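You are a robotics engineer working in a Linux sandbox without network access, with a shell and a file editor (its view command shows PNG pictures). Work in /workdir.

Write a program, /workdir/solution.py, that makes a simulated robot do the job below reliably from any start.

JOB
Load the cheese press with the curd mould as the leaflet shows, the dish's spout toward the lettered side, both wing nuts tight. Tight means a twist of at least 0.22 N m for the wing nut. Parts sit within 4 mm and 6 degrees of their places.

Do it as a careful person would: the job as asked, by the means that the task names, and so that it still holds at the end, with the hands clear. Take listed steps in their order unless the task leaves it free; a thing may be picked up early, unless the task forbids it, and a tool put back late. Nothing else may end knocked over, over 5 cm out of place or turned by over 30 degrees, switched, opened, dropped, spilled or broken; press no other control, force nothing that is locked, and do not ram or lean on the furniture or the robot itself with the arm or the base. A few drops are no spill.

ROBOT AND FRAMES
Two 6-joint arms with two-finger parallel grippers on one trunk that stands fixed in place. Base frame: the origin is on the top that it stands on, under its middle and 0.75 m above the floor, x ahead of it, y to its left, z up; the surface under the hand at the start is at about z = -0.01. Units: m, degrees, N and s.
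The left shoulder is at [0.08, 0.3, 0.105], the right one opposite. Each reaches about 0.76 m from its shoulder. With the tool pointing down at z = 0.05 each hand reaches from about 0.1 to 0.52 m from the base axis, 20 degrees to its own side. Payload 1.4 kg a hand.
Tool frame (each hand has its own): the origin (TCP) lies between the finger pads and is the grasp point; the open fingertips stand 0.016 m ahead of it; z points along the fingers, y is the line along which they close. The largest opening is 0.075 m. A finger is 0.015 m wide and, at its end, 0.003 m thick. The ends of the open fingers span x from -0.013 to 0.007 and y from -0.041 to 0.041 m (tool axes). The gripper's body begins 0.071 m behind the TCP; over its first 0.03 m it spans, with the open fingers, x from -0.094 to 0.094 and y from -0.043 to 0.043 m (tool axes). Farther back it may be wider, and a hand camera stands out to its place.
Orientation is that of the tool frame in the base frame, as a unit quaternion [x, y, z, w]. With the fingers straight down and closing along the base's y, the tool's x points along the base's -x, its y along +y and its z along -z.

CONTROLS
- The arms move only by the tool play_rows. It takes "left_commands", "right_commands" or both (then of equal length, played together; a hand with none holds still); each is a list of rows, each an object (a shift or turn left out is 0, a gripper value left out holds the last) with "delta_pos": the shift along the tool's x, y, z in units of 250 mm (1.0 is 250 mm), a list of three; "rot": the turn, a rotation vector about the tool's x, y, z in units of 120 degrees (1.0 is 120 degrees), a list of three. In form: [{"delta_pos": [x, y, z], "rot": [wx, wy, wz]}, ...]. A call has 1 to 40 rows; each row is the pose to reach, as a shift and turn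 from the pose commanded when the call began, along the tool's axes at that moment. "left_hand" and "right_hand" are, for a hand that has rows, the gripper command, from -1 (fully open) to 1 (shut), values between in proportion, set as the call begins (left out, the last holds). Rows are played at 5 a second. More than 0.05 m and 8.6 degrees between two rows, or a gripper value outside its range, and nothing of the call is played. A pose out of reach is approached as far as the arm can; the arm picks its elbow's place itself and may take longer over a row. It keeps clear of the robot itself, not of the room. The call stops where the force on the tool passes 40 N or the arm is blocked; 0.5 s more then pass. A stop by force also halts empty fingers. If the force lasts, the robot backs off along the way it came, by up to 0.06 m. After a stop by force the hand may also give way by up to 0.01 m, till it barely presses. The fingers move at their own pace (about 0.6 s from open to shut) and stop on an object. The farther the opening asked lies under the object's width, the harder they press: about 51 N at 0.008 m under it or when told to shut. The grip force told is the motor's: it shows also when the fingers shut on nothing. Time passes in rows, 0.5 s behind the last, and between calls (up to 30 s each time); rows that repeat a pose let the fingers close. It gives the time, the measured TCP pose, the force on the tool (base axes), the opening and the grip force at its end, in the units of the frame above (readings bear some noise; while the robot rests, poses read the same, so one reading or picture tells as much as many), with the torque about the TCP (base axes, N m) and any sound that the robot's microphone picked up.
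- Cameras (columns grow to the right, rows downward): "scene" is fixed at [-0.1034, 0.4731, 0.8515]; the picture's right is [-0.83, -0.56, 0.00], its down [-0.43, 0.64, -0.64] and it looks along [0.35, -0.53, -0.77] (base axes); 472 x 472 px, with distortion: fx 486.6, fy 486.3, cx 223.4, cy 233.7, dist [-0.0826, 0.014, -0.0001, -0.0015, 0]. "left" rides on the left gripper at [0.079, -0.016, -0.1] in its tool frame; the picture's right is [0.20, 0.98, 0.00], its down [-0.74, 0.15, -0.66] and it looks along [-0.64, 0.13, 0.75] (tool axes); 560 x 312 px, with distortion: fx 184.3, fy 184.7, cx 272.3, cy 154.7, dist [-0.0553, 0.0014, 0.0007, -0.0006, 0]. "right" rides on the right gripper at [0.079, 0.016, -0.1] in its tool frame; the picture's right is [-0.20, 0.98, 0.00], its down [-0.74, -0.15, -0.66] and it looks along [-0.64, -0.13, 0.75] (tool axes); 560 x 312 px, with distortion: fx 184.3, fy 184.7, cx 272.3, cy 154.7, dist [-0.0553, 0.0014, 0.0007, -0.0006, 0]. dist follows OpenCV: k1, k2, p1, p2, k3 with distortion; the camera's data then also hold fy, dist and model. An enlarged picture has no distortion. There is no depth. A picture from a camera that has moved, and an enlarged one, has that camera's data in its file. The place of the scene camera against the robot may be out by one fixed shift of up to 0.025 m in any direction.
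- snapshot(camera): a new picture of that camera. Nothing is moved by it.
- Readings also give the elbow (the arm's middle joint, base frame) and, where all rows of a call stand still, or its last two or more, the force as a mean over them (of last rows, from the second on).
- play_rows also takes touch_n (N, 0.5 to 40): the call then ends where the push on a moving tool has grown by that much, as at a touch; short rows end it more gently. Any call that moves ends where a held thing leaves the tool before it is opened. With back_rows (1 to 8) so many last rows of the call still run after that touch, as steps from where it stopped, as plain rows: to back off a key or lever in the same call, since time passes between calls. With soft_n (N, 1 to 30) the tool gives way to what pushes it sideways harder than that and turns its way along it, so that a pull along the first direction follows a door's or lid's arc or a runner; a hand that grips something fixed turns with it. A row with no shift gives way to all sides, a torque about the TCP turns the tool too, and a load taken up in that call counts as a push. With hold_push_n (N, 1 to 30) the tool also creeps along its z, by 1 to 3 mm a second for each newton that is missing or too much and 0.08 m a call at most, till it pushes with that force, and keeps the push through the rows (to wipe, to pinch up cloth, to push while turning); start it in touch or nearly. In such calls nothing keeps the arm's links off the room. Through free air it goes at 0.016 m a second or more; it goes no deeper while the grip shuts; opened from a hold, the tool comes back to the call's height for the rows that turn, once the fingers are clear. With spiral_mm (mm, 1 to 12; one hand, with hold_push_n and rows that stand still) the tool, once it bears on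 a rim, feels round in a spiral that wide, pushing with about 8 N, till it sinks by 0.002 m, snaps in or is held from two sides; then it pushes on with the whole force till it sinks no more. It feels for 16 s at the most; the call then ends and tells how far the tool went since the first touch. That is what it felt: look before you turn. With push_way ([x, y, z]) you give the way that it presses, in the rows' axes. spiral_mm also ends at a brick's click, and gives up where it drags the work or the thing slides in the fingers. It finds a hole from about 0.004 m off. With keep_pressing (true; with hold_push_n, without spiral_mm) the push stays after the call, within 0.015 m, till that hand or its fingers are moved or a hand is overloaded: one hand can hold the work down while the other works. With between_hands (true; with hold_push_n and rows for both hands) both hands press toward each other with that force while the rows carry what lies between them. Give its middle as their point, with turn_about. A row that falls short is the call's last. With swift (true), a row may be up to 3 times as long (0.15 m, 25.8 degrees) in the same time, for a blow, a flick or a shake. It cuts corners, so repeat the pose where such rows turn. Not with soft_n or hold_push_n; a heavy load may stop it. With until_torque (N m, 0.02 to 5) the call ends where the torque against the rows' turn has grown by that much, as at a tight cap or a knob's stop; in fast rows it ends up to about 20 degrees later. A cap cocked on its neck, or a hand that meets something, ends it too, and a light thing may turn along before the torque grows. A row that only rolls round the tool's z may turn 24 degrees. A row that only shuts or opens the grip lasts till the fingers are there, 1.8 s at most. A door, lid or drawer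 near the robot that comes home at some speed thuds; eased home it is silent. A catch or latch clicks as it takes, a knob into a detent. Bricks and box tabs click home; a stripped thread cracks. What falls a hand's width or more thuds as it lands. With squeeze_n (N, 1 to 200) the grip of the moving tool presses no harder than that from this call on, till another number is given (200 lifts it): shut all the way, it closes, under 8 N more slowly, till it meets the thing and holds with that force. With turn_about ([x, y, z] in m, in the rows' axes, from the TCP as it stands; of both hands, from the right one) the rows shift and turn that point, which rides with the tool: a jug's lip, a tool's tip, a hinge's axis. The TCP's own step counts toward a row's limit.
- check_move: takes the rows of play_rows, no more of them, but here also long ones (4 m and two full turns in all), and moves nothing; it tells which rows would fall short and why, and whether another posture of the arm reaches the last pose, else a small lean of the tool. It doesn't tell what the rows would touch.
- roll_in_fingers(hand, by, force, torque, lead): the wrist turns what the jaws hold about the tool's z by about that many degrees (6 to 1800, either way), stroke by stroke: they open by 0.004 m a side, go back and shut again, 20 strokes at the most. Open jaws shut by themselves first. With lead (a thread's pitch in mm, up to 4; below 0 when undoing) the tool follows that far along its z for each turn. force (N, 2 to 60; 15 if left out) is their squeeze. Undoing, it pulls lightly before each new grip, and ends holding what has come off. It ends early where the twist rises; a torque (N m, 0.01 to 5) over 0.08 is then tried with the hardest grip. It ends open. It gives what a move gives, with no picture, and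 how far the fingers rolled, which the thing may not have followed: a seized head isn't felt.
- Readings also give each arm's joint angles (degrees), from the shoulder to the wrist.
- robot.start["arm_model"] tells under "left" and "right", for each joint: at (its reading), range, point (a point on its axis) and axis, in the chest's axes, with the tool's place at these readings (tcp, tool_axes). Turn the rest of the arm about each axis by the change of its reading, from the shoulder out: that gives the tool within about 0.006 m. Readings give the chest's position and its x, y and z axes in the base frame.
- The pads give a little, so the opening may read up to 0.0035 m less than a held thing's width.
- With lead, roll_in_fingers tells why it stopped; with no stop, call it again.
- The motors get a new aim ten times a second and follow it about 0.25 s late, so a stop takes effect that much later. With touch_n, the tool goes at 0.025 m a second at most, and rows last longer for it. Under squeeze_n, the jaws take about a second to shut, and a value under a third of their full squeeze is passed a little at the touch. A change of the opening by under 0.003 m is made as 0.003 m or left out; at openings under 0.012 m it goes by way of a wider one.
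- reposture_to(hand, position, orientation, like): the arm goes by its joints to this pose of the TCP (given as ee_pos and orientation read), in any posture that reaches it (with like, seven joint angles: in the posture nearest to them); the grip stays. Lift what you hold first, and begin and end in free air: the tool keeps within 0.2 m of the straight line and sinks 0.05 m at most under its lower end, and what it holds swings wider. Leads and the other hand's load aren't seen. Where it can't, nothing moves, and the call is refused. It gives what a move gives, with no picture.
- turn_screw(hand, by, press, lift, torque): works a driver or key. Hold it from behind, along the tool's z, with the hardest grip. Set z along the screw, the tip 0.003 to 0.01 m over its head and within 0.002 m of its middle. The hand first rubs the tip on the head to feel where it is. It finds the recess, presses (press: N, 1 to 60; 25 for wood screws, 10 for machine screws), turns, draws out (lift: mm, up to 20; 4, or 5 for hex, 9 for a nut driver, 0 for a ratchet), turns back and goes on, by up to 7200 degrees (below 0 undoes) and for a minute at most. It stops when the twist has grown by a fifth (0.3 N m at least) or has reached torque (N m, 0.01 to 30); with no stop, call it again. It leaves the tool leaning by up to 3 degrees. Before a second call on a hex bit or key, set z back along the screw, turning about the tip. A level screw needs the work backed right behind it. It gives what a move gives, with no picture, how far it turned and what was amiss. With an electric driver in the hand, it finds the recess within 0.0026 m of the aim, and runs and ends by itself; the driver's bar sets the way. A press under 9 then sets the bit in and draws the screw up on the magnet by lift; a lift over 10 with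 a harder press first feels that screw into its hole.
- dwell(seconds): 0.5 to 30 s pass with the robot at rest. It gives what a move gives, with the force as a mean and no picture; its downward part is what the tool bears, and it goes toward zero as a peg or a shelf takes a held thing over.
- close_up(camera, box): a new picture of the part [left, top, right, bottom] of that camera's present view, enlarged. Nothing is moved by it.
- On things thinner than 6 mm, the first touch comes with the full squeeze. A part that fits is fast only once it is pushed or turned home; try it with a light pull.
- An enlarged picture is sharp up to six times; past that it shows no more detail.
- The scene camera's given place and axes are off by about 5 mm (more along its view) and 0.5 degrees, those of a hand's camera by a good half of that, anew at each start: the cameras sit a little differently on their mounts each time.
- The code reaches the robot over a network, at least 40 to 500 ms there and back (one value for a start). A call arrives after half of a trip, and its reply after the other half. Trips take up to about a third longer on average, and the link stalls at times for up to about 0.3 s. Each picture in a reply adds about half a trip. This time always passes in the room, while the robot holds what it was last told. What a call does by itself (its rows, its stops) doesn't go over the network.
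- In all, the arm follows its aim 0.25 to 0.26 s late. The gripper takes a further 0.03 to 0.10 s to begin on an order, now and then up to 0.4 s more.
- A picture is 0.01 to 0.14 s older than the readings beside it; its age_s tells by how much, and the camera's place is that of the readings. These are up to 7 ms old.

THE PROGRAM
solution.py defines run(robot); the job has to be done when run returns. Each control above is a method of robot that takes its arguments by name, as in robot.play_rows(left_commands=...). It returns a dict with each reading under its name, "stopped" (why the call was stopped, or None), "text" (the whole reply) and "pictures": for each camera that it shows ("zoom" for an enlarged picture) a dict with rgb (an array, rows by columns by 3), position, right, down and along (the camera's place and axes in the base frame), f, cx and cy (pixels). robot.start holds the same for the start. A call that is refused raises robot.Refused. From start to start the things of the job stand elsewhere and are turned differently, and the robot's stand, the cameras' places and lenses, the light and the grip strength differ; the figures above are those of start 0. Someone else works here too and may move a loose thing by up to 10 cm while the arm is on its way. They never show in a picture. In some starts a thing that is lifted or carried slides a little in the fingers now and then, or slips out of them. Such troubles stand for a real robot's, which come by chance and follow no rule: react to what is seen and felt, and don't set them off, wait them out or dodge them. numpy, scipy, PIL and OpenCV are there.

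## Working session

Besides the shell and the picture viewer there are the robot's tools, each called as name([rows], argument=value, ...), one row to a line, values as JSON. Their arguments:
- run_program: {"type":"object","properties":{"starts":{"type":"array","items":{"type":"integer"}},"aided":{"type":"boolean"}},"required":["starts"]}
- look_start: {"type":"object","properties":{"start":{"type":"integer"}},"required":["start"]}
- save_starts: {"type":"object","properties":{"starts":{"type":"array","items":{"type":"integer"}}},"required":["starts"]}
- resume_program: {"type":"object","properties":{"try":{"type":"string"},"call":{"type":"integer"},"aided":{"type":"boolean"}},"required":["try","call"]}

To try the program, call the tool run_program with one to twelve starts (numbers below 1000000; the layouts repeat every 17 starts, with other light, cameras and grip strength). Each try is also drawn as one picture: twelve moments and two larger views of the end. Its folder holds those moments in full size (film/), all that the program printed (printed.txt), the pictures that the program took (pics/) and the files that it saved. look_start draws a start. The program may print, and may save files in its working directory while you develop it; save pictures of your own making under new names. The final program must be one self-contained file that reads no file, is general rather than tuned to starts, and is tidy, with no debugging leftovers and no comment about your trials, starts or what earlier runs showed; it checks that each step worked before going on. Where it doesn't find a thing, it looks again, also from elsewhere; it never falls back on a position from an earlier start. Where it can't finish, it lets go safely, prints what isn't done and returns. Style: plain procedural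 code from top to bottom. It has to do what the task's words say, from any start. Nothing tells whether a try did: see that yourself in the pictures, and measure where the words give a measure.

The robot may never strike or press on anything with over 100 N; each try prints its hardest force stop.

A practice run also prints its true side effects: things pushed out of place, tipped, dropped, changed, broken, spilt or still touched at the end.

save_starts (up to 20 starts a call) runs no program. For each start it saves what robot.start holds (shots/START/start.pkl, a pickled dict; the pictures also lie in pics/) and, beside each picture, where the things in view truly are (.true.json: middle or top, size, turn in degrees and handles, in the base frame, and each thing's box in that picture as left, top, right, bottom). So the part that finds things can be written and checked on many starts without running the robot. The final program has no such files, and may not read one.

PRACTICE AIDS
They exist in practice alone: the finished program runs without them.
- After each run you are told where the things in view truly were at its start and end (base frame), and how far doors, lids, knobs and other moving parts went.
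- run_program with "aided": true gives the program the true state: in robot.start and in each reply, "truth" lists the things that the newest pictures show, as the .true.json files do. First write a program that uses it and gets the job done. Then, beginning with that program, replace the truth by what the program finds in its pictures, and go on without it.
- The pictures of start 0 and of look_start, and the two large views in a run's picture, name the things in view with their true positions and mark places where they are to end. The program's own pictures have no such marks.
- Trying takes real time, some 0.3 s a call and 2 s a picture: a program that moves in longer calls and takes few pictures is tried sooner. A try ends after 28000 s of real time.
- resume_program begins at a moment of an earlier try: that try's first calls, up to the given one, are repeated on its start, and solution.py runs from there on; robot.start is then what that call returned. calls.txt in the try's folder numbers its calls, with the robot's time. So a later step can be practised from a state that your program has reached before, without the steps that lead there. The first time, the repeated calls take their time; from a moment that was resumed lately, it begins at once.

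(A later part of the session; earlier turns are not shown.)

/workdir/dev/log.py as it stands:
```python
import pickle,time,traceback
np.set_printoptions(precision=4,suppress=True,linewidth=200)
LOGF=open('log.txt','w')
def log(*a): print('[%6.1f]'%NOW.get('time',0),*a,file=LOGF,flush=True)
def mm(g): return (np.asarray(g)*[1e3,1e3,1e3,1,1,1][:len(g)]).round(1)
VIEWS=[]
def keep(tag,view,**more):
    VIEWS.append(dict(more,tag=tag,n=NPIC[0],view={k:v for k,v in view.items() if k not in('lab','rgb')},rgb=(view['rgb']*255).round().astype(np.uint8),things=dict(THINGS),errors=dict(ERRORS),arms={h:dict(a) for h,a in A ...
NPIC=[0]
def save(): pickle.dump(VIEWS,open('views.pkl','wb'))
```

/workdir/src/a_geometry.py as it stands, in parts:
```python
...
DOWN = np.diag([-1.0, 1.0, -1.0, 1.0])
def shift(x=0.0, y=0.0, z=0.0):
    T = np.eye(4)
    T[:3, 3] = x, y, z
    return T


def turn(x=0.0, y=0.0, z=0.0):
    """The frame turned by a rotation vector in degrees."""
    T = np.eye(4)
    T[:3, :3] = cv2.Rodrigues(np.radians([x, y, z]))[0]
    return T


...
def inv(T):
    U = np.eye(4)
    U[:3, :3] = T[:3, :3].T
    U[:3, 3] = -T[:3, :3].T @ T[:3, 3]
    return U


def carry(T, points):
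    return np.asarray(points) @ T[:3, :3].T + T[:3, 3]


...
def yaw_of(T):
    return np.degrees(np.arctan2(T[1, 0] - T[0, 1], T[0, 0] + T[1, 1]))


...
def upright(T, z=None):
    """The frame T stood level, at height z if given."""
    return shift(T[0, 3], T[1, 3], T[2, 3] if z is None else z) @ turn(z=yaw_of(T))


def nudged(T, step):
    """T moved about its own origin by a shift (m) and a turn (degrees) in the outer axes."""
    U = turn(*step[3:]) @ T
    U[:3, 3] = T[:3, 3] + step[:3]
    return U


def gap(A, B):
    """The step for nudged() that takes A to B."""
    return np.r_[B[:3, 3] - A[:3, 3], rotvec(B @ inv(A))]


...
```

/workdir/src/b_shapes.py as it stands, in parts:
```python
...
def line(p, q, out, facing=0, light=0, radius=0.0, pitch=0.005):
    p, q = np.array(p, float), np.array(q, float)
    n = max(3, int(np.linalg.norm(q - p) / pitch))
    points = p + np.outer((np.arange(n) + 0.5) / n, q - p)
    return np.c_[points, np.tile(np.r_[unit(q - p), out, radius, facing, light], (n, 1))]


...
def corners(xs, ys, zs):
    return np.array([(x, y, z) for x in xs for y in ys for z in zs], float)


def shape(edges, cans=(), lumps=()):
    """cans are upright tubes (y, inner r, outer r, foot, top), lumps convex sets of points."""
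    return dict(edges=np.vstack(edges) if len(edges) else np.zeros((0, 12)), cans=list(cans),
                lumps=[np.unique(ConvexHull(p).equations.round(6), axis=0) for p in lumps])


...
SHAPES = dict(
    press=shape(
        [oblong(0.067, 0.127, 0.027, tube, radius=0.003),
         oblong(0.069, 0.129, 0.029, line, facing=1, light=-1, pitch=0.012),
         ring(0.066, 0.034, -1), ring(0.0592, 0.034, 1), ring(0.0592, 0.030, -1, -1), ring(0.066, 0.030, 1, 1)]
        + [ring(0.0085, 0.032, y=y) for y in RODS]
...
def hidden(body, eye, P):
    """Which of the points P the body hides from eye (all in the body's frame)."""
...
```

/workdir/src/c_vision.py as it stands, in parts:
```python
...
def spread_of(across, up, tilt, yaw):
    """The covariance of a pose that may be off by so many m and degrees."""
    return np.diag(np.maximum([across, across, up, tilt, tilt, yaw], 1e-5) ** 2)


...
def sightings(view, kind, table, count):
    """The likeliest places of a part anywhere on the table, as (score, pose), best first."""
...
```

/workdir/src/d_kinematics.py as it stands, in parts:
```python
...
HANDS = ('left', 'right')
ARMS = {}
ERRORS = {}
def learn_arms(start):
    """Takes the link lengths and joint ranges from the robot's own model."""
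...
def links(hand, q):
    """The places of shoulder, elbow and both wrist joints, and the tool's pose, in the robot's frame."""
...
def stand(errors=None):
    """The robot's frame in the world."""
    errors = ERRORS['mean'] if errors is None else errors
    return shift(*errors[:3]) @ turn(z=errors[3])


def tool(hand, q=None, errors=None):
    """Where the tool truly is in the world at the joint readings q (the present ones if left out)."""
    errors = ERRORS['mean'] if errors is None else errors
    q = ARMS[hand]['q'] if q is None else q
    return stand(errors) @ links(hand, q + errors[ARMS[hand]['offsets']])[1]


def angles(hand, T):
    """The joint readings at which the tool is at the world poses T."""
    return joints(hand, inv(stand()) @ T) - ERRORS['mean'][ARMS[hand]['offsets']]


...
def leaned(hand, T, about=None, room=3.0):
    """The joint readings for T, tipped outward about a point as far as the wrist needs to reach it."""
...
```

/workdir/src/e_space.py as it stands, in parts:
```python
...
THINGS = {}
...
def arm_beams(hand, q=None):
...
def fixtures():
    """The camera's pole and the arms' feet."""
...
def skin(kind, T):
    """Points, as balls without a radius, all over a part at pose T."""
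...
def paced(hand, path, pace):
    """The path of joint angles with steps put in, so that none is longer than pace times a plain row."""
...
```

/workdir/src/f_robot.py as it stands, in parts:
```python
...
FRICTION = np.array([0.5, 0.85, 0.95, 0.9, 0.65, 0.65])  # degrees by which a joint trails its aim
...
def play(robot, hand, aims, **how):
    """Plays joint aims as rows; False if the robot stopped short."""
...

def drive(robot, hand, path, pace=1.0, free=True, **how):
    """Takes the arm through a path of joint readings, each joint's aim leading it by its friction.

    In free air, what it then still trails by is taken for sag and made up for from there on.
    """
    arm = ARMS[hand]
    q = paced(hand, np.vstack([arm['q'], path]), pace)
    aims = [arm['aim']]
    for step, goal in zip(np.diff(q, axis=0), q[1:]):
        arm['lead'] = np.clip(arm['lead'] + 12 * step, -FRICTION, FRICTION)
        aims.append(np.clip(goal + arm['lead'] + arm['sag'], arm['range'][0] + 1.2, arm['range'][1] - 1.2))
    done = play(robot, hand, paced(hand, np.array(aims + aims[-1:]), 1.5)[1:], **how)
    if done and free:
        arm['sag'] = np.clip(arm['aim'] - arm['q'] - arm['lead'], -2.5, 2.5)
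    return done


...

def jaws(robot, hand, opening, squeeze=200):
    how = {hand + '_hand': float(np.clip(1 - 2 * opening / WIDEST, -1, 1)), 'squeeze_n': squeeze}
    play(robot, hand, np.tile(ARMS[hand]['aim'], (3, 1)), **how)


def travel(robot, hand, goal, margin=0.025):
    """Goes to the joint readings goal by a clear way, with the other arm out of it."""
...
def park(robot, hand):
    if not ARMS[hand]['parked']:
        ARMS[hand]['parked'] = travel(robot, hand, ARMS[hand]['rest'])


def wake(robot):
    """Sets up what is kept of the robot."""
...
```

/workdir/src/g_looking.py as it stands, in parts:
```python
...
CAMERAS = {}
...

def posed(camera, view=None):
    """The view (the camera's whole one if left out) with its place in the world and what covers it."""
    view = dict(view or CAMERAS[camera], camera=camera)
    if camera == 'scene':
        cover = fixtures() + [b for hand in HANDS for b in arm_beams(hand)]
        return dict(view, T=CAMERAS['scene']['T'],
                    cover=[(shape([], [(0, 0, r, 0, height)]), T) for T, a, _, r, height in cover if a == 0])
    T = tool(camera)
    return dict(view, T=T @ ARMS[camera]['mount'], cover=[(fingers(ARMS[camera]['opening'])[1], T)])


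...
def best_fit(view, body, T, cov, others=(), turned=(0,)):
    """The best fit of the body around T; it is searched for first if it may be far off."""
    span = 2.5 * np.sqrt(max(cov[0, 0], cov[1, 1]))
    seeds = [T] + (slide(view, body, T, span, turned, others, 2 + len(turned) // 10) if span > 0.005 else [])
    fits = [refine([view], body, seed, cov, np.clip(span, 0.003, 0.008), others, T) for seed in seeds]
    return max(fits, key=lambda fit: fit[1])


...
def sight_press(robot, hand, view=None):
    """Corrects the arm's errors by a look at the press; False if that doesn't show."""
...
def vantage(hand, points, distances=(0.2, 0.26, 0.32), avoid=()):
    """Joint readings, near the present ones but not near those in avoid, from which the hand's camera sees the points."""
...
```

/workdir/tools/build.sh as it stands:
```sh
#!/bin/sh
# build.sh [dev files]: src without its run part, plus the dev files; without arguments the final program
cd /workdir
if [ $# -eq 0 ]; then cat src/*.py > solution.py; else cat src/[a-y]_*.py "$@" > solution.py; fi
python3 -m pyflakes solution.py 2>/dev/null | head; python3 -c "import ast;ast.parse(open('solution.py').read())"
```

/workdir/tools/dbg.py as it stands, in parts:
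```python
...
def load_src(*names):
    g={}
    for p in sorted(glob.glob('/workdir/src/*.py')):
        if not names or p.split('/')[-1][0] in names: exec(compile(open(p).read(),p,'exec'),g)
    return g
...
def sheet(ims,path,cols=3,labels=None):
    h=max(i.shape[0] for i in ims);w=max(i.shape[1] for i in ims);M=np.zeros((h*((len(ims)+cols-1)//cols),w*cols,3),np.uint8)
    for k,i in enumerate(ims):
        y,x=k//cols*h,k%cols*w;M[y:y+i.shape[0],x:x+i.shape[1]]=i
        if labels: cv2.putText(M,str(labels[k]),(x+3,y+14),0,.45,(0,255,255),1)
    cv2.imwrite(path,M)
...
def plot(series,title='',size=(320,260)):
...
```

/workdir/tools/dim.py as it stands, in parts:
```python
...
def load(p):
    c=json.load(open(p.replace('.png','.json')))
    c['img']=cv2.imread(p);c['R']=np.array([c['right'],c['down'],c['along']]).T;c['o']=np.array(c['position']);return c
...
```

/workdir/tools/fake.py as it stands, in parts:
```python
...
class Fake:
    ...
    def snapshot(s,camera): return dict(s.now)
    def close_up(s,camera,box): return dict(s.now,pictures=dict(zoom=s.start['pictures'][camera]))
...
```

```bash
cd /workdir; for s in 0 1 3; do echo == $s; cut -c1-200 runs/008_start$s/log.txt | sed 's/  */ /g'; done
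```

```text
== 0
[ 0.0] left mount [ 79.5 -13.7 -102.4]
[ 0.0] right mount [ 77.5 15.9 -97.7]
[ 19.9] press 0.5568493008613586 [209.4 -3.3 -8.7] 0.5829216362970921 0.6220507802502295
[ 19.9] press 0.48387080430984497 [ 67.7 -818.6 0.5] 0.4286196819085654 0.10592670012329
[ 36.5] left travel True [ 35. -13. 108. 74. 62. 113.] [ 0.07 0.44 -0.36 0.46 -0.89 0.02] t 0.1 5.5
[ 36.5] True [-0.027 -0.019 0.007 -0.061 0.646 -0.495 -1.173 -2.288 4.127 -3.386 0. 0. 0. 0. 0. 0. ] [0.003 0.003 0.004 0.472 0.642 0.646 0.924 0.961 0.259 0.811 0.642 0.642
[ 43.3] left travel True [61. 7. 93. 79. 95. 65.] [-0.07 -0.34 0.47 0.09 -0.21 0.19] t 0.0 4.4
[ 43.3] True [-0.029 -0.017 0.008 -0.125 1.003 -0.116 -1.274 -2.545 4.09 -3.287 0. 0. 0. 0. 0. 0. ] [0.003 0.002 0.004 0.434 0.51 0.414 0.914 0.867 0.192 0.474 0.642 0.642
[ 50.2] left travel True [ 53. 6. 94. 75. 82. -17.] [-0.2 0.15 -0.12 -0.29 0.04 -0.16] t 0.1 4.0
[ 50.2] True [-0.029 -0.015 0.009 -0.277 1.533 -0.194 -0.623 -3.673 4.311 -2.99 0. 0. 0. 0. 0. 0. ] [0.003 0.002 0.004 0.43 0.482 0.421 0.913 0.838 0.154 0.412 0.642 0.642
[ 57.1] settle [2.8, 2.0, 3.6, 1.7, 2.7, 1.7] [0.2, 0.5, 0.3, 0.5, 0.6, 0.4] [ 0.22 -0.36 0.14 -0.35 0.14 0.2 ]
[ 58.2] down [ 0.9 -0.6 -0.4 -0.1 0.1 0. ]
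[ 65.0] settle [2.9, 1.2, 3.3, 3.4, 2.8, 1.8] [0.1, 0.1, 0.7, 0.7, 0.3, 0.3] [ 0.2 -0.25 0.09 -0.35 0.11 0.17]
[ 66.1] down [ 1.3 0.1 -0.6 -0.2 -0.1 0.1]
[ 73.0] settle [1.3, 0.5, 3.1, 2.2, 1.6, 1.0] [0.2, 0.4, 0.7, 0.8, 0.7, 0.4] [ 0.14 -0.2 -0.15 -0.13 0.31 0.09]
[ 74.1] down [ 0.9 -0.5 0.3 -0.1 0. 0.2]
[ 96.2] right travel True [ 33. -7. 103. 75. 62. 110.] [ 0.02 -0.18 0.11 -0.18 -0.34 0.98] t 0.0 6.0
[ 96.2] True [-0.02 -0.018 0.01 0.824 2.897 -1.011 0.486 -3.939 4.342 -2.725 -2.086 1.428 -0.89 2.203 1.378 2.062] [0.002 0.002 0.003 0.32 0.483 0.495 0.914 0.967 0.671 0.769 0.404 0.539
[ 104.7] right travel True [68. 3. 83. 84. 95. 34.] [-0.22 0.32 -0.27 0.91 -0.3 -0.22] t 0.0 5.8
[ 104.7] True [-0.018 -0.016 0.009 0.993 3.548 -0.748 0.046 -3.845 4.44 -2.258 -3.021 0.885 -0.468 2.91 1.478 0.89 ] [0.002 0.001 0.003 0.296 0.449 0.485 0.884 0.922 0.671 0.762 0.371 0.352
[ 110.6] right travel True [ 59. 10. 87. 72. 83. -33.] [-0.24 -0.28 0.56 -0.78 -0.08 0.49] t 0.1 3.9
[ 110.6] True [-0.018 -0.015 0.009 0.977 3.614 -0.717 -0.052 -3.791 4.457 -2.178 -3.257 0.851 -0.315 2.598 0.308 0.057] [0.002 0.001 0.003 0.292 0.442 0.483 0.872 0.913 0.671 0.759 0.306 0.345
[ 117.8] settle [1.7, 1.1, 1.1, 1.3, 2.2, 3.5] [0.6, 0.5, 0.3, 0.2, 0.5, 0.6] [ 0.23 0.18 -0.17 0.33 -0.14 -0.11]
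[ 118.8] down [-0.1 -1. -0.1 -0.3 0. -0.1]
[ 126.1] settle [2.4, 1.4, 2.2, 1.9, 3.0, 3.1] [0.9, 0.6, 0.4, 0.5, 0.4, 0.8] [ 0.07 0.13 -0.18 -0.37 -0.06 -0.01]
[ 127.2] down [-0.4 0. -0.4 0.1 0.1 0.2]
[ 133.9] settle [2.4, 2.1, 1.5, 1.8, 2.3, 2.3] [0.4, 0.3, 0.3, 0.6, 0.6, 0.4] [ 0.18 0.24 -0.03 0. -0.08 0.19]
[ 135.0] down [ 0.2 -0.1 -1.9 -0.3 0. 0. ]
== 1
[ 0.0] left mount [ 82.2 -17.6 -105. ]
[ 0.0] right mount [ 79.3 16.2 -99.2]
[ 20.0] press 1.271904468536377 [330.9 261.6 -4.7] -4.491085340264775 0.656418719077904
[ 20.0] press 0.644050121307373 [201.9 265.4 -33. ] -5.802263138962736 0.1504238219559958
[ 39.2] left travel True [-43. -28. 139. 67. 50. 93.] [-0.09 -0.22 0.12 0.17 -0.51 -0.36] t 0.0 4.7
[ 39.2] True [-0.001 0.016 0.004 0.331 -0.694 0.109 0.286 -1.194 -2.535 3.627 0. 0. 0. 0. 0. 0. ] [0.004 0.002 0.004 0.459 0.632 0.674 0.882 1.13 0.131 0.981 0.643 0.643
[ 45.3] left travel True [ 9. -4. 102. 83. 93. 109.] [ 0.63 -0.09 0.31 -0.37 -0.44 1.42] t 0.1 3.9
[ 45.3] True [-0.004 0.016 0.003 0.104 -0.071 -0.011 -0.19 -1.407 -1.78 4.799 0. 0. 0. 0. 0. 0. ] [0.002 0.002 0.003 0.413 0.467 0.279 0.87 0.768 0.129 0.377 0.643 0.643
[ 53.1] left travel True [ 11. -7. 105. 75. 96. 20.] [-0.01 0.04 0.04 -0.16 0.02 -0.66] t 0.0 4.5
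[ 53.1] True [-0.004 0.016 0.002 0.119 -0.005 0.021 -0.183 -0.943 -1.788 4.478 0. 0. 0. 0. 0. 0. ] [0.002 0.001 0.003 0.41 0.469 0.271 0.872 0.759 0.14 0.352 0.643 0.643
[ 61.1] settle [1.4, 2.2, 0.9, 3.5, 1.3, 1.5] [0.5, 0.5, 0.3, 0.9, 0.3, 0.4] [-0.01 0.15 -0.02 -0.28 0.19 0.51]
[ 62.4] down [-0.2 -0.3 -1.4 0. 0. 0. ]
[ 69.8] settle [1.7, 1.4, 1.4, 2.5, 2.2, 2.8] [0.6, 0.3, 0.2, 0.5, 0.5, 0.5] [ 0.44 0.01 -0.02 -0.36 -0.09 0.48]
[ 71.0] down [ 1.6 -0.3 -0.8 0. -0.3 -0.2]
[ 78.8] settle [2.8, 1.4, 2.1, 1.5, 1.2, 1.2] [0.2, 0.0, 0.3, 0.3, 0.2, 0.2] [ 0.02 -0.15 -0.18 0.05 -0.08 0.24]
[ 80.0] down [ 1. 0.4 0.8 0. -0.2 0.1]
== 3
[ 0.0] left mount [ 75. -13.9 -99.3]
[ 0.0] right mount [ 80.2 18.8 -99.9]
[ 20.5] press 1.2567827701568604 [ 299. -281.6 -8.6] 0.18059115811734477 0.6202893286573596
[ 20.5] press 0.5633504986763 [562.3 608.7 2.5] -1.2233325019548638 0.07888359339441112
[ 45.6] right travel True [ -3. -8. 104. 83. 90. 57.] [ 0.09 -0.17 0.29 -0.53 0.21 0.09] t 0.0 4.6
[ 45.6] True [ 0.033 0.006 0.006 0.298 0. 0. 0. 0. 0. 0. -0.076 0.614 0.33 1.274 0.14 1.297] [0.004 0.003 0.004 0.47 0.641 0.641 1.338 3.034 1.283 2.246 0.655 0.643
[ 55.5] right travel True [ 6. -9. 105. 82. 90. -56.] [-0.17 -0.02 -0.51 0.16 -0.56 -0.01] t 0.0 6.0
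[ 55.5] True [ 0.037 0.005 0.005 0.3 0. 0. 0. 0. 0. 0. -0.599 0.023 0.802 1.773 0.317 0.908] [0.004 0.003 0.004 0.465 0.641 0.641 1.338 3.034 1.283 2.246 0.647 0.611
[ 61.6] right travel True [ 12. -13. 108. 83. 90. -109.] [-0.08 0.21 0.01 0.86 -0.19 -0.3 ] t 0.0 3.4
[ 61.6] True [ 0.038 0.004 0.004 0.386 0. 0. 0. 0. 0. 0. -0.519 -0.389 0.884 1.622 0.053 0.555] [0.004 0.003 0.004 0.456 0.641 0.641 1.338 3.034 1.283 2.246 0.651 0.579
[ 71.3] settle [3.4, 1.9, 2.6, 2.4, 2.0, 1.5] [0.9, 0.3, 0.6, 0.3, 0.2, 0.6] [ 0.02 -0.22 0.03 -0.42 0.19 0.04]
[ 72.8] down [ 1.5 -0.4 1.5 0. -0.4 -0.2]
[ 81.4] settle [1.5, 1.3, 3.5, 2.9, 3.1, 4.6] [0.4, 0.8, 1.3, 1.0, 1.1, 1.7] [ 0.49 -0.74 0.07 -0.42 0.33 0.2 ]
[ 82.9] down [ 2.1 0.4 2.6 0.1 -0.8 0. ]
[ 92.0] settle [1.6, 1.8, 2.1, 2.6, 2.3, 3.0] [0.1, 0.2, 0.3, 0.5, 0.7, 0.9] [ 0.38 -0.38 0.05 -0.38 0.17 0.3 ]
[ 93.4] down [ 0.8 -0.8 -0.3 -0.1 -0.3 -0.2]
```

View /workdir/runs/008_start0/film.png

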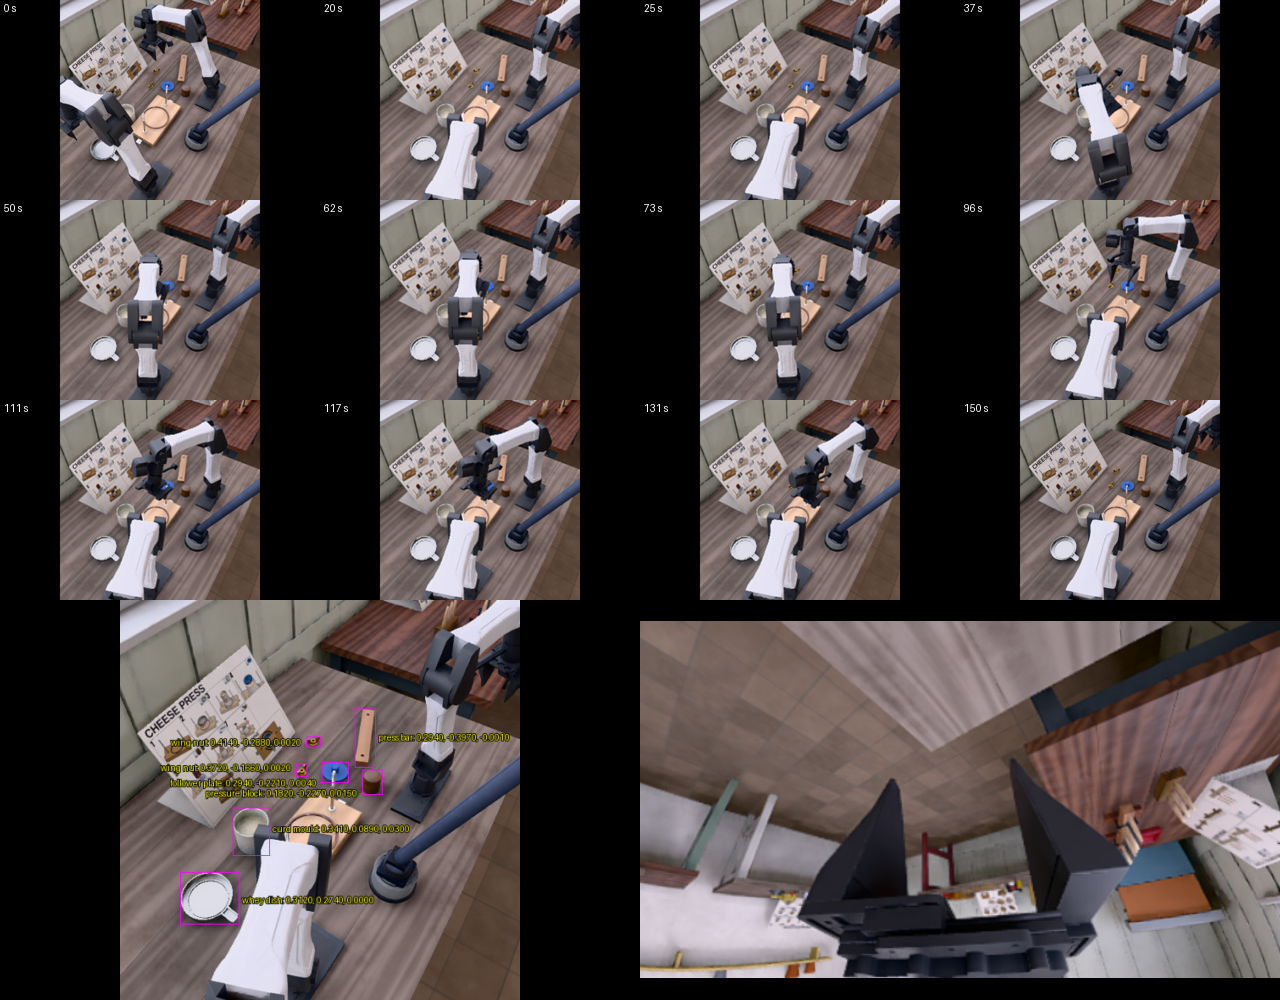

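```bash
cd /workdir && cat > dev/e7.py <<'E'
def run(robot):
    wake(robot);h='left';arm=ARMS[h];D={}
    T0=tool(h,leaned(h,shift(.33,.3,.2)@DOWN,room=8));q0=angles(h,T0)
    drive(robot,h,[q0],1)
    for j in(0,1,2,3,4):
        R=[]
        for k in range(22):
            play(robot,h,np.tile(arm['aim']+np.eye(6)[j]*.12*np.sign(arm['lead'][j]),(2,1)));R.append(np.r_[arm['aim'],arm['q']])
        D['ramp',j]=np.array(R)
    for name,pace,d in(('slow',.15,.01),('mid',.4,.012),('fast',1,.02)):
        R=[];a0=q0
        for k in range(8):
            up=a0+np.array([1,-1,-1,1,1,1])*(2.2+d*80)
            play(robot,h,paced(h,np.array([arm['aim'],up,up,a0,a0]),pace)[1:]);R.append(np.r_[arm['aim'],arm['q']])
        D[name]=np.array(R)
    for name,amp,n in(('dith',2.0,16),('dith2',1.6,30)):
        R=[]
        for k in range(8):
            a0=q0+np.random.default_rng(k).normal(0,.4,6)
            w=FRICTION*np.array([1,1,-1,1,1,1])
            play(robot,h,np.array([a0+w*amp*(1-i/n)*(-1)**(i//2) for i in range(n+1)]));R.append(np.r_[arm['aim'],arm['q']])
        D[name]=np.array(R)
    pickle.dump(D,open('D.pkl','wb'))
E
tools/build.sh dev/log.py dev/e7.py; python3 tools/fake.py 11
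```

```text
(no output)
```

run_program(starts=[11,12], aided=true)

```text
start 11: the program ran to its end; ended at 275 s after 151 calls; force stops 0; side effects: none; picture: runs/009_start11/film.png
truly, at the start (base frame, m): whey dish middle [0.296, 0.28, 0.0], turned -126.0 degrees; curd mould middle [0.151, 0.051, 0.03], turned 113.0 degrees; follower plate middle [0.13, -0.117, 0.004], turned -88.0 degrees; pressure block middle [0.332, -0.166, 0.015], turned 48.0 degrees; press bar middle [0.465, -0.113, -0.001], turned 62.0 degrees; wing nut middle [0.208, -0.378, 0.002], turned -30.0 degrees; wing nut middle [0.265, -0.231, 0.002], turned 80.0 degrees; cheese press leaflet middle [0.662, 0.064, 0.123], turned -92.0 degrees
truly, at the end (base frame, m): whey dish middle [0.296, 0.28, 0.0], turned -126.0 degrees; curd mould middle [0.151, 0.051, 0.03], turned 113.0 degrees; follower plate middle [0.13, -0.117, 0.004], turned -88.0 degrees; pressure block middle [0.332, -0.166, 0.015], turned 48.0 degrees; press bar middle [0.465, -0.113, -0.001], turned 62.0 degrees; wing nut middle [0.208, -0.378, 0.002], turned -30.0 degrees; wing nut middle [0.265, -0.231, 0.002], turned 80.0 degrees; cheese press leaflet middle [0.662, 0.064, 0.123], turned -92.0 degrees

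start 12: the program ran to its end; ended at 260 s after 151 calls; force stops 0; side effects: none; picture: runs/009_start12/film.png
truly, at the start (base frame, m): whey dish middle [0.257, 0.326, 0.005], turned -132.0 degrees; curd mould middle [0.432, 0.342, 0.035], turned -54.0 degrees; follower plate middle [0.221, -0.193, 0.009], turned 62.0 degrees; pressure block middle [0.469, -0.024, 0.02], turned -56.0 degrees; press bar middle [0.263, -0.34, 0.004], turned 14.0 degrees; wing nut middle [0.383, -0.253, 0.006], turned 179.0 degrees; cheese press leaflet middle [0.641, 0.103, 0.127], turned -94.0 degrees
truly, at the end (base frame, m): whey dish middle [0.257, 0.326, 0.005], turned -132.0 degrees; curd mould middle [0.432, 0.342, 0.035], turned -54.0 degrees; follower plate middle [0.221, -0.193, 0.009], turned 62.0 degrees; pressure block middle [0.469, -0.024, 0.02], turned -56.0 degrees; press bar middle [0.263, -0.34, 0.004], turned 14.0 degrees; wing nut middle [0.383, -0.253, 0.006], turned 179.0 degrees; cheese press leaflet middle [0.641, 0.103, 0.127], turned -94.0 degrees
```

```bash
cd /workdir; cat > /tmp/t.py <<'E'
import sys;sys.path.insert(0,'tools')
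from dbg import *
g=load_src();globals().update(g)
np.set_printoptions(precision=2,suppress=True,linewidth=200,floatmode='fixed',sign=' ')
learn_arms(pickle.load(open('shots/11/start.pkl','rb')))
ims=[]
for s in(11,12):
    D=pickle.load(open(f'runs/009_start{s}/D.pkl','rb'))
    for j in range(5):
        R=D['ramp',j];ims.append(plot([(R[:,j]-R[0,j],R[:,6+k]-R[0,6+k],'-') for k in range(6)],'j%d'%j))
    for n in('slow','mid','fast','dith','dith2'):
        R=D[n];e=np.array([gap(links('left',r[:6])[1],links('left',r[6:])[1])[:3]*1e3 for r in R])
        print(s,n,'lead',(R[:,:6]-R[:,6:]).mean(0),'sd',(R[:,:6]-R[:,6:]).std(0),'mm',e.mean(0),e.std(0))
sheet(ims,'/tmp/p.png',5)
E
python3 /tmp/t.py
```

```text
11 slow lead [-0.83  0.97  0.41 -0.69 -0.62 -0.97] sd [ 0.18  0.17  0.16  0.15  0.08  0.14] mm [-3.30 -2.81  5.87] [ 0.57  0.71  1.09]
11 mid lead [-0.76  1.02  0.33 -0.62 -0.59 -0.97] sd [ 0.15  0.18  0.20  0.17  0.09  0.18] mm [-3.31 -2.57  5.78] [ 0.61  0.72  0.44]
11 fast lead [-0.84  0.93  0.15 -0.61 -0.67 -1.08] sd [ 0.22  0.15  0.19  0.12  0.10  0.25] mm [-3.66 -2.81  4.56] [ 0.61  0.94  0.75]
11 dith lead [-0.30  0.06 -0.35  0.02  0.03 -0.38] sd [ 0.11  0.13  0.21  0.12  0.08  0.11] mm [-1.04 -1.76 -1.26] [ 0.49  0.41  0.50]
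11 dith2 lead [-0.38  0.05 -0.37  0.08  0.00 -0.40] sd [ 0.09  0.09  0.12  0.08  0.07  0.10] mm [-0.86 -2.09 -1.37] [ 0.35  0.28  0.53]
12 slow lead [-0.84  0.96  0.46 -0.73 -0.73 -1.06] sd [ 0.12  0.18  0.16  0.13  0.07  0.05] mm [-3.31 -2.60  6.05] [ 0.31  0.41  0.39]
12 mid lead [-0.83  0.91  0.47 -0.84 -0.82 -0.98] sd [ 0.14  0.13  0.18  0.10  0.06  0.18] mm [-3.66 -2.26  5.86] [ 0.50  0.71  0.52]
12 fast lead [-0.90  0.74  0.43 -0.81 -0.92 -1.09] sd [ 0.16  0.09  0.16  0.11  0.08  0.15] mm [-3.40 -2.36  4.98] [ 0.49  0.71  0.57]
12 dith lead [-0.34  0.21 -0.51  0.17 -0.15 -0.35] sd [ 0.09  0.13  0.15  0.10  0.05  0.08] mm [-1.17 -1.44 -1.32] [ 0.40  0.50  0.33]
12 dith2 lead [-0.37  0.07 -0.32  0.02 -0.11 -0.41] sd [ 0.05  0.06  0.07  0.09  0.08  0.10] mm [-1.03 -1.74 -1.10] [ 0.36  0.15  0.22]
```

View /tmp/p.png

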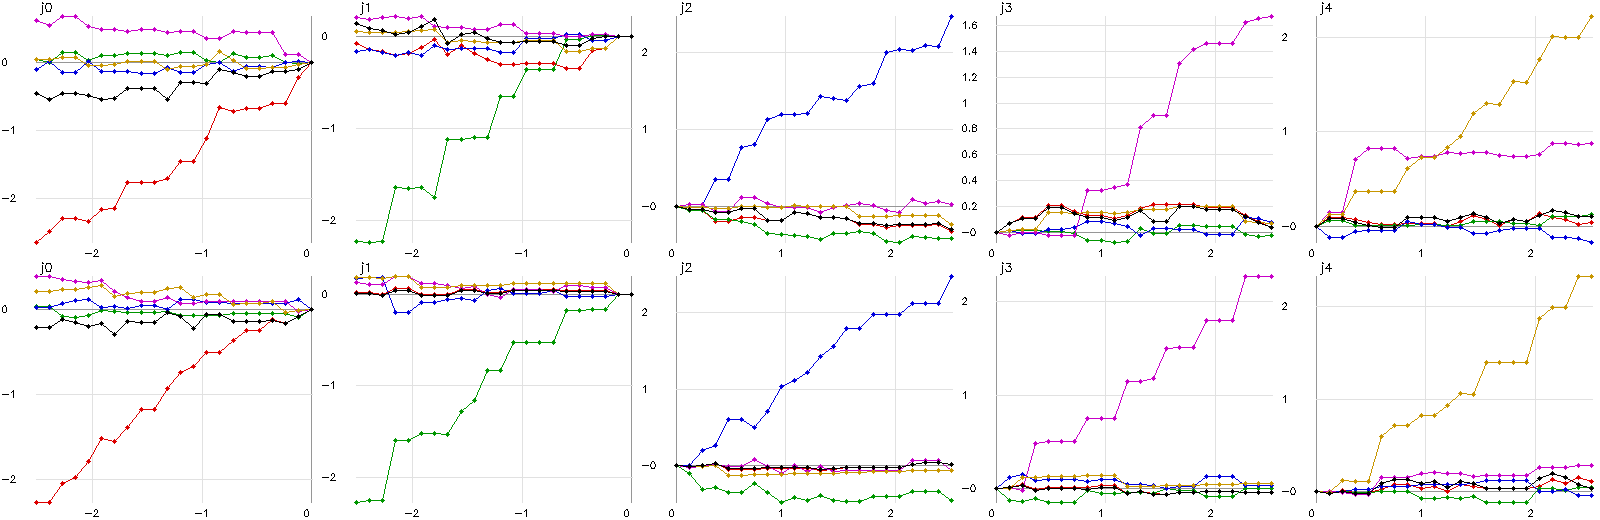

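```bash
cd /workdir && python3 - <<'E'
p='/workdir/src/f_robot.py';s=open(p).read()
a=s.index('def drive(');b=s.index('def jaws(')
s=s[:a]+'''def in_range(hand, q):
    low, high = ARMS[hand]['range']
    return np.clip(q, low + 1.2, high - 1.2)


def drive(robot, hand, path, pace=1.0, free=True, **how):
    """Takes the arm through a path of joint readings, each joint's aim leading it by its friction.

    In free air, some of what it then still trails by is taken for sag and made up for from there on.
    """
    arm = ARMS[hand]
    q = paced(hand, np.vstack([arm['q'], path]), pace)
    aims = [arm['aim']]
    for step, goal in zip(np.diff(q, axis=0), q[1:]):
        arm['lead'] = np.clip(arm['lead'] + 8 * step, -FRICTION, FRICTION)
        aims.append(in_range(hand, goal + arm['lead'] + arm['sag']))
    done = play(robot, hand, paced(hand, np.array(aims + aims[-1:]), 1.5)[1:], **how)
    if done and free:
        arm['sag'] += 0.3 * np.clip(arm['aim'] - arm['q'] - arm['lead'] - arm['sag'], -2, 2)
    return done


def glide(robot, hand, T, pace=0.4, **how):
    """Moves the tool to T in a straight line."""
    here = tool(hand)
    step = gap(here, T)
    count = int(np.linalg.norm(step[:3]) / 0.012 + np.linalg.norm(step[3:]) / 5) + 1
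    path = [leaned(hand, nudged(here, step * k / count), room=2.0) for k in range(1, count + 1)]
    return drive(robot, hand, path, pace, **how)


def ease(robot, hand, goal, free=True, rows=20):
    """A short, exact move: the joints' aims quiver about the goal less and less, which undoes their friction."""
    arm = ARMS[hand]
    k = np.arange(rows)[:, None]
    middle = arm['q'] + (goal - arm['q']) * np.minimum((k + 1) / (0.4 * rows), 1) + arm['sag']
    quiver = FRICTION * (1, 1, -1, 1, 1, 1) * (1.3 - 0.8 * k / rows) * (-1) ** (k // 2)
    aims = in_range(hand, np.vstack([middle + quiver, middle[-1]]))
    arm['lead'] = np.zeros(6)
    done = play(robot, hand, paced(hand, np.vstack([arm['aim'], aims]), 1.5)[1:])
    if done and free:
        arm['sag'] += 0.85 * np.clip(arm['aim'] - arm['q'] - arm['sag'], -1.5, 1.5)
    return done


def settle(robot, hand, T, within=0.001, point=(0, 0, 0.01), tries=4):
    """Corrects the tool's pose till a point that rides on it is within so much of its place; gives the miss."""
    goal = leaned(hand, T, carry(T, point), 2.5)
    T = tool(hand, goal)
    if np.linalg.norm(gap(tool(hand), T)[:3]) > 0.008:
        glide(robot, hand, T)
    for attempt in range(tries + 1):
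        off = np.linalg.norm((carry(tool(hand), point) - carry(T, point)) * (1, 1, 0.6))
        if off < within and np.linalg.norm(gap(tool(hand), T)[3:]) < 0.4 + 600 * within or attempt == tries:
            break
        if not ease(robot, hand, goal):
            break
    return off


'''+s[b:]
open(p,'w').write(s)
p='/workdir/src/g_looking.py';s=open(p).read()
s=s.replace('''def posed(camera''','''def screens(beams):
    """Round solids as things that hide what lies behind them."""
    return [(shape([], [(0, 0, radius, 0, height)]), T) for T, a, _, radius, height in beams if a == 0]


def posed(camera''').replace('''        cover = fixtures() + [b for hand in HANDS for b in arm_beams(hand)]
        return dict(view, T=CAMERAS['scene']['T'],
                    cover=[(shape([], [(0, 0, r, 0, height)]), T) for T, a, _, r, height in cover if a == 0])
''','''        return dict(view, T=CAMERAS['scene']['T'], cover=screens(fixtures() + arm_beams('left') + arm_beams('right')))
''')
s+='''def covered(cover, eye, points):
    return np.any([hidden(body, carry(inv(T), eye), carry(inv(T), points)) for body, T in cover], 0)


def resting_place(hand):
    """Joint readings with the arm swung aside, where it hides least of the table from the scene camera."""
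    arm = ARMS[hand]
    table = corners(np.arange(0.05, 0.55, 0.025), np.arange(-0.65, 0.66, 0.025), [0.02])
    worth = np.exp(-((table[:, 0] - 0.3) / 0.25) ** 2 - (table[:, 1] / 0.6) ** 2)
    options = [leaned(hand, stand() @ shift(*arm['foot']) @ turn(z=swing * arm['side']) @ shift(reach, 0, 0.23) @ DOWN, room=6)
               for swing in (85, 100, 115, 130) for reach in (0.26, 0.3, 0.34)]
    return min(options, key=lambda q: worth @ covered(screens(arm_beams(hand, q)), CAMERAS['scene']['T'][:3, 3], table)
               + 0.01 * abs(q[0]) + 0.1 * q[1])


'''
open(p,'w').write(s)
E
cat > dev/e6.py <<'E'
def rest(robot):
    for hand, arm in ARMS.items():
        drive(robot, hand, [leaned(hand, shift(z=z) @ tool(hand)) for z in (0.03, 0.06, 0.09, 0.12)], 1.3)
        arm['rest'] = resting_place(hand);log(hand,arm['rest'].round(0))
        park(robot, hand)
def run(robot):
    wake(robot)
    for h in HANDS: log(h,'mount',mm(ARMS[h]['mount'][:3,3]))
    keep('start',posed('scene'))
    rest(robot)
    v=snapshot(robot,'scene');keep('parked',v)
    best=None
    for kind,n in (('press',2),('dish',3),('mould',3),('follower',2),('block',3),('bar',3),('nut',4)):
        for sc,T in sightings(v,kind,0,n):
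            z=close_up(robot,'scene',skin(kind,T)[:,:3],0.02);keep(kind,z,T=T,score=sc)
            if kind=='press':
                f=best_fit(z,SHAPES[kind],T,spread_of(.006,.012,.3,3))
                log('press',sc,mm(f[0][:3,3]),yaw_of(f[0]),f[1])
                if best is None or f[1]>best[1]:best=f
        if kind=='press':
            CAMERAS['scene']['T']=shift(z=-best[0][2,3])@CAMERAS['scene']['T'];THINGS['press']=upright(best[0],0);v=posed('scene',v)
    P=THINGS['press'];THINGS['leaflet']=shift(P[0,3]+.22,P[1,3])@turn(y=28)
    keep('letters',close_up(robot,'scene',carry(P,corners((-.07,),(-.07,.07),(0,.03))),.005))
    rng=np.random.default_rng(0)
    try:
      for h in HANDS:
        if np.linalg.norm(P[:2,3]-ARMS[h]['foot'])>.55: continue
        av=[]
        for k in range(5):
            q=vantage(h,skin('press',P)[:,:3],(.26,.32),av);av.append(q)
            ok=travel(robot,h,q)
            v=close_up(robot,h,skin('press',P)[:,:3],.03 if k==0 else .01)
            ok=sight_press(robot,h,v);log(ok,ERRORS['mean'].round(3));keep('look',posed(h,v),ok=ok)
            if k<2: keep('wide',snapshot(robot,h))
        for k in range(2):
            T=tool(h,leaned(h,shift(*rng.normal(0,.015,3))@tool(h),room=5))
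            glide(robot,h,T);e=[mm(gap(T,tool(h)))]
            for i in range(3):
                ease(robot,h,angles(h,T));e.append(mm(gap(T,tool(h))))
            log('settle',[round(float(np.linalg.norm(x[:3])),1) for x in e],[round(float(np.linalg.norm(x[3:])),1) for x in e],ARMS[h]['sag'].round(2))
            U=shift(z=-.005)@T
            glide(robot,h,U,.1) if k else ease(robot,h,angles(h,U));log(' down',k,mm(gap(U,tool(h))))
        park(robot,h)
    except Exception: log(traceback.format_exc())
    save()
E
tools/build.sh dev/log.py dev/e6.py; python3 tools/fake.py 11; grep -c Trace /tmp/log.txt
```

```text
0
```

run_program(starts=[0,1,2,3,4,5,6,7,8], aided=true)

```text
start 0: the program ran to its end; ended at 227 s after 80 calls; force stops 0; side effects: none; picture: runs/010_start0/film.png
truly, at the start (base frame, m): whey dish middle [0.312, 0.274, 0.0], turned -94.0 degrees; curd mould middle [0.341, 0.089, 0.03], turned -20.0 degrees; follower plate middle [0.294, -0.221, 0.004], turned -179.0 degrees; pressure block middle [0.182, -0.227, 0.015], turned 88.0 degrees; press bar middle [0.294, -0.397, -0.001], turned -66.0 degrees; wing nut middle [0.372, -0.166, 0.002], turned 91.0 degrees; wing nut middle [0.414, -0.288, 0.002], turned 56.0 degrees; cheese press leaflet middle [0.563, -0.078, 0.123], turned -85.0 degrees
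truly, at the end (base frame, m): whey dish middle [0.312, 0.274, 0.0], turned -94.0 degrees; curd mould middle [0.341, 0.089, 0.03], turned -20.0 degrees; follower plate middle [0.294, -0.221, 0.004], turned -179.0 degrees; pressure block middle [0.182, -0.227, 0.015], turned 88.0 degrees; press bar middle [0.294, -0.397, -0.001], turned -66.0 degrees; wing nut middle [0.372, -0.166, 0.002], turned 91.0 degrees; wing nut middle [0.414, -0.288, 0.002], turned 56.0 degrees

start 1: the program ran to its end; ended at 131 s after 52 calls; force stops 0; side effects: none; picture: runs/010_start1/film.png
truly, at the start (base frame, m): whey dish middle [0.192, 0.458, 0.009], turned 132.0 degrees; curd mould middle [0.208, 0.275, 0.039], turned 108.0 degrees; follower plate middle [0.412, 0.059, 0.013], turned 13.0 degrees; pressure block middle [0.138, -0.126, 0.024], turned -136.0 degrees; press bar middle [0.431, -0.197, 0.008], turned 6.0 degrees; wing nut middle [0.443, 0.232, 0.011], turned -82.0 degrees; wing nut middle [0.606, -0.011, 0.011], turned -149.0 degrees; cheese press leaflet middle [0.653, 0.266, 0.132], turned -97.0 degrees
truly, at the end (base frame, m): whey dish middle [0.192, 0.458, 0.009], turned 132.0 degrees; curd mould middle [0.205, 0.336, 0.039], turned 107.0 degrees; follower plate middle [0.412, 0.059, 0.013], turned 13.0 degrees; pressure block middle [0.138, -0.126, 0.024], turned -136.0 degrees; press bar middle [0.431, -0.197, 0.008], turned 6.0 degrees; wing nut middle [0.443, 0.232, 0.011], turned -82.0 degrees; wing nut middle [0.606, -0.011, 0.011], turned -149.0 degrees

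start 2: the program ran to its end; ended at 217 s after 82 calls; force stops 0; side effects: none; picture: runs/010_start2/film.png
truly, at the start (base frame, m): whey dish middle [0.216, 0.334, 0.005], turned 38.0 degrees; curd mould middle [0.416, 0.234, 0.035], turned 81.0 degrees; follower plate middle [0.491, -0.1, 0.009], turned 47.0 degrees; pressure block middle [0.347, -0.135, 0.02], turned -6.0 degrees; press bar middle [0.178, -0.189, 0.004], turned -65.0 degrees; wing nut middle [0.212, 0.042, 0.007], turned -51.0 degrees; wing nut middle [0.286, -0.21, 0.007], turned -45.0 degrees; cheese press leaflet middle [0.605, 0.216, 0.128], turned -78.0 degrees
truly, at the end (base frame, m): whey dish middle [0.216, 0.334, 0.005], turned 38.0 degrees; curd mould middle [0.416, 0.234, 0.035], turned 81.0 degrees; follower plate middle [0.491, -0.1, 0.009], turned 47.0 degrees; pressure block middle [0.347, -0.135, 0.02], turned -6.0 degrees; press bar middle [0.178, -0.189, 0.004], turned -65.0 degrees; wing nut middle [0.212, 0.042, 0.007], turned -51.0 degrees; wing nut middle [0.286, -0.21, 0.007], turned -45.0 degrees

start 3: the program ran to its end; ended at 140 s after 51 calls; force stops 0; side effects: none; picture: runs/010_start3/film.png
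truly, at the start (base frame, m): whey dish middle [0.345, 0.063, 0.008], turned -79.0 degrees; curd mould middle [0.397, -0.259, 0.038], turned -1.0 degrees; follower plate middle [0.423, -0.554, 0.012], turned -107.0 degrees; pressure block middle [0.381, -0.451, 0.023], turned 60.0 degrees; press bar middle [0.029, -0.546, 0.007], turned -89.0 degrees; wing nut middle [0.367, -0.7, 0.01], turned 50.0 degrees; wing nut middle [0.182, -0.682, 0.01], turned 103.0 degrees
truly, at the end (base frame, m): whey dish middle [0.345, 0.063, 0.008], turned -79.0 degrees; curd mould middle [0.397, -0.259, 0.038], turned -1.0 degrees; follower plate middle [0.423, -0.554, 0.012], turned -107.0 degrees; pressure block middle [0.381, -0.451, 0.023], turned 60.0 degrees; press bar middle [0.029, -0.546, 0.007], turned -89.0 degrees; wing nut middle [0.367, -0.7, 0.01], turned 50.0 degrees; wing nut middle [0.182, -0.682, 0.01], turned 103.0 degrees

start 4: the program ran to its end; ended at 128 s after 53 calls; force stops 0; side effects: none; picture: runs/010_start4/film.png
truly, at the start (base frame, m): whey dish middle [0.278, 0.055, 0.007], turned -131.0 degrees; curd mould middle [0.167, -0.159, 0.037], turned -108.0 degrees; follower plate middle [0.471, -0.394, 0.011], turned 101.0 degrees; pressure block middle [0.163, -0.571, 0.022], turned 123.0 degrees; press bar middle [0.224, -0.468, 0.006], turned -5.0 degrees; wing nut middle [0.429, -0.191, 0.009], turned 112.0 degrees; wing nut middle [0.434, -0.576, 0.009], turned 146.0 degrees
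truly, at the end (base frame, m): whey dish middle [0.278, 0.055, 0.007], turned -131.0 degrees; curd mould middle [0.167, -0.159, 0.037], turned -108.0 degrees; follower plate middle [0.471, -0.394, 0.011], turned 101.0 degrees; pressure block middle [0.163, -0.571, 0.022], turned 123.0 degrees; press bar middle [0.224, -0.468, 0.006], turned -5.0 degrees; wing nut middle [0.429, -0.191, 0.009], turned 112.0 degrees; wing nut middle [0.434, -0.576, 0.009], turned 146.0 degrees

start 5: the program ran to its end; ended at 120 s after 54 calls; force stops 0; side effects: none; picture: runs/010_start5/film.png
truly, at the start (base frame, m): whey dish middle [0.176, 0.524, 0.005], turned 10.0 degrees; curd mould middle [0.41, 0.303, 0.035], turned 160.0 degrees; follower plate middle [0.041, 0.109, 0.009], turned 34.0 degrees; pressure block middle [0.203, 0.071, 0.02], turned -91.0 degrees; press bar middle [0.337, -0.072, 0.004], turned 55.0 degrees; wing nut middle [0.145, 0.236, 0.006], turned -63.0 degrees; wing nut middle [0.348, 0.134, 0.006], turned 21.0 degrees; cheese press leaflet middle [0.611, 0.364, 0.127], turned -90.0 degrees
truly, at the end (base frame, m): whey dish middle [0.176, 0.524, 0.005], turned 10.0 degrees; curd mould middle [0.41, 0.303, 0.035], turned 160.0 degrees; follower plate middle [0.041, 0.109, 0.009], turned 34.0 degrees; pressure block middle [0.203, 0.071, 0.02], turned -91.0 degrees; press bar middle [0.337, -0.072, 0.004], turned 55.0 degrees; wing nut middle [0.145, 0.236, 0.006], turned -63.0 degrees; wing nut middle [0.348, 0.134, 0.006], turned 21.0 degrees

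start 6: the program ran to its end; ended at 258 s after 82 calls; force stops 0; side effects: none; picture: runs/010_start6/film.png
truly, at the start (base frame, m): whey dish middle [0.147, -0.069, 0.007], turned -71.0 degrees; curd mould middle [0.38, 0.159, 0.037], turned 143.0 degrees; follower plate middle [0.306, -0.33, 0.011], turned -6.0 degrees; pressure block middle [0.411, -0.24, 0.022], turned -104.0 degrees; press bar middle [0.115, -0.509, 0.006], turned 43.0 degrees; wing nut middle [0.429, -0.129, 0.009], turned -135.0 degrees; wing nut middle [0.155, -0.194, 0.009], turned -38.0 degrees; cheese press leaflet middle [0.643, -0.129, 0.13], turned -103.0 degrees
truly, at the end (base frame, m): whey dish middle [0.147, -0.069, 0.007], turned -71.0 degrees; curd mould middle [0.38, 0.159, 0.037], turned 143.0 degrees; follower plate middle [0.306, -0.33, 0.011], turned -6.0 degrees; pressure block middle [0.411, -0.24, 0.022], turned -104.0 degrees; press bar middle [0.115, -0.509, 0.006], turned 43.0 degrees; wing nut middle [0.429, -0.129, 0.009], turned -135.0 degrees; wing nut middle [0.155, -0.194, 0.009], turned -38.0 degrees

start 7: the program ran to its end; ended at 229 s after 79 calls; force stops 0; side effects: none; picture: runs/010_start7/film.png
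truly, at the start (base frame, m): whey dish middle [0.169, 0.162, 0.003], turned 117.0 degrees; curd mould middle [0.147, -0.024, 0.033], turned -171.0 degrees; follower plate middle [0.427, -0.233, 0.007], turned 83.0 degrees; pressure block middle [0.141, -0.406, 0.018], turned 8.0 degrees; press bar middle [0.517, -0.414, 0.002], turned 166.0 degrees; wing nut middle [0.106, -0.16, 0.005], turned -55.0 degrees; wing nut middle [0.174, -0.18, 0.005], turned -103.0 degrees; cheese press leaflet middle [0.629, -0.056, 0.126], turned -85.0 degrees
truly, at the end (base frame, m): whey dish middle [0.169, 0.162, 0.003], turned 117.0 degrees; curd mould middle [0.147, -0.024, 0.033], turned -171.0 degrees; follower plate middle [0.427, -0.233, 0.007], turned 83.0 degrees; pressure block middle [0.141, -0.406, 0.018], turned 8.0 degrees; press bar middle [0.517, -0.414, 0.002], turned 166.0 degrees; wing nut middle [0.106, -0.16, 0.005], turned -55.0 degrees; wing nut middle [0.174, -0.18, 0.005], turned -103.0 degrees

start 8: the program ran to its end; ended at 275 s after 83 calls; force stops 0; side effects: none; picture: runs/010_start8/film.png
truly, at the start (base frame, m): whey dish middle [0.238, 0.382, 0.007], turned 161.0 degrees; curd mould middle [0.437, 0.265, 0.037], turned -158.0 degrees; follower plate middle [0.23, -0.205, 0.011], turned -38.0 degrees; pressure block middle [0.217, -0.102, 0.022], turned -134.0 degrees; press bar middle [0.425, -0.319, 0.006], turned 77.0 degrees; wing nut middle [0.19, -0.002, 0.008], turned -180.0 degrees; wing nut middle [0.303, -0.308, 0.008], turned -160.0 degrees; cheese press leaflet middle [0.661, 0.024, 0.129], turned -96.0 degrees
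truly, at the end (base frame, m): whey dish middle [0.238, 0.382, 0.007], turned 161.0 degrees; curd mould middle [0.437, 0.265, 0.037], turned -158.0 degrees; follower plate middle [0.23, -0.205, 0.011], turned -38.0 degrees; pressure block middle [0.217, -0.102, 0.022], turned -134.0 degrees; press bar middle [0.425, -0.319, 0.006], turned 77.0 degrees; wing nut middle [0.19, -0.002, 0.008], turned -180.0 degrees; wing nut middle [0.303, -0.308, 0.008], turned -160.0 degrees
```

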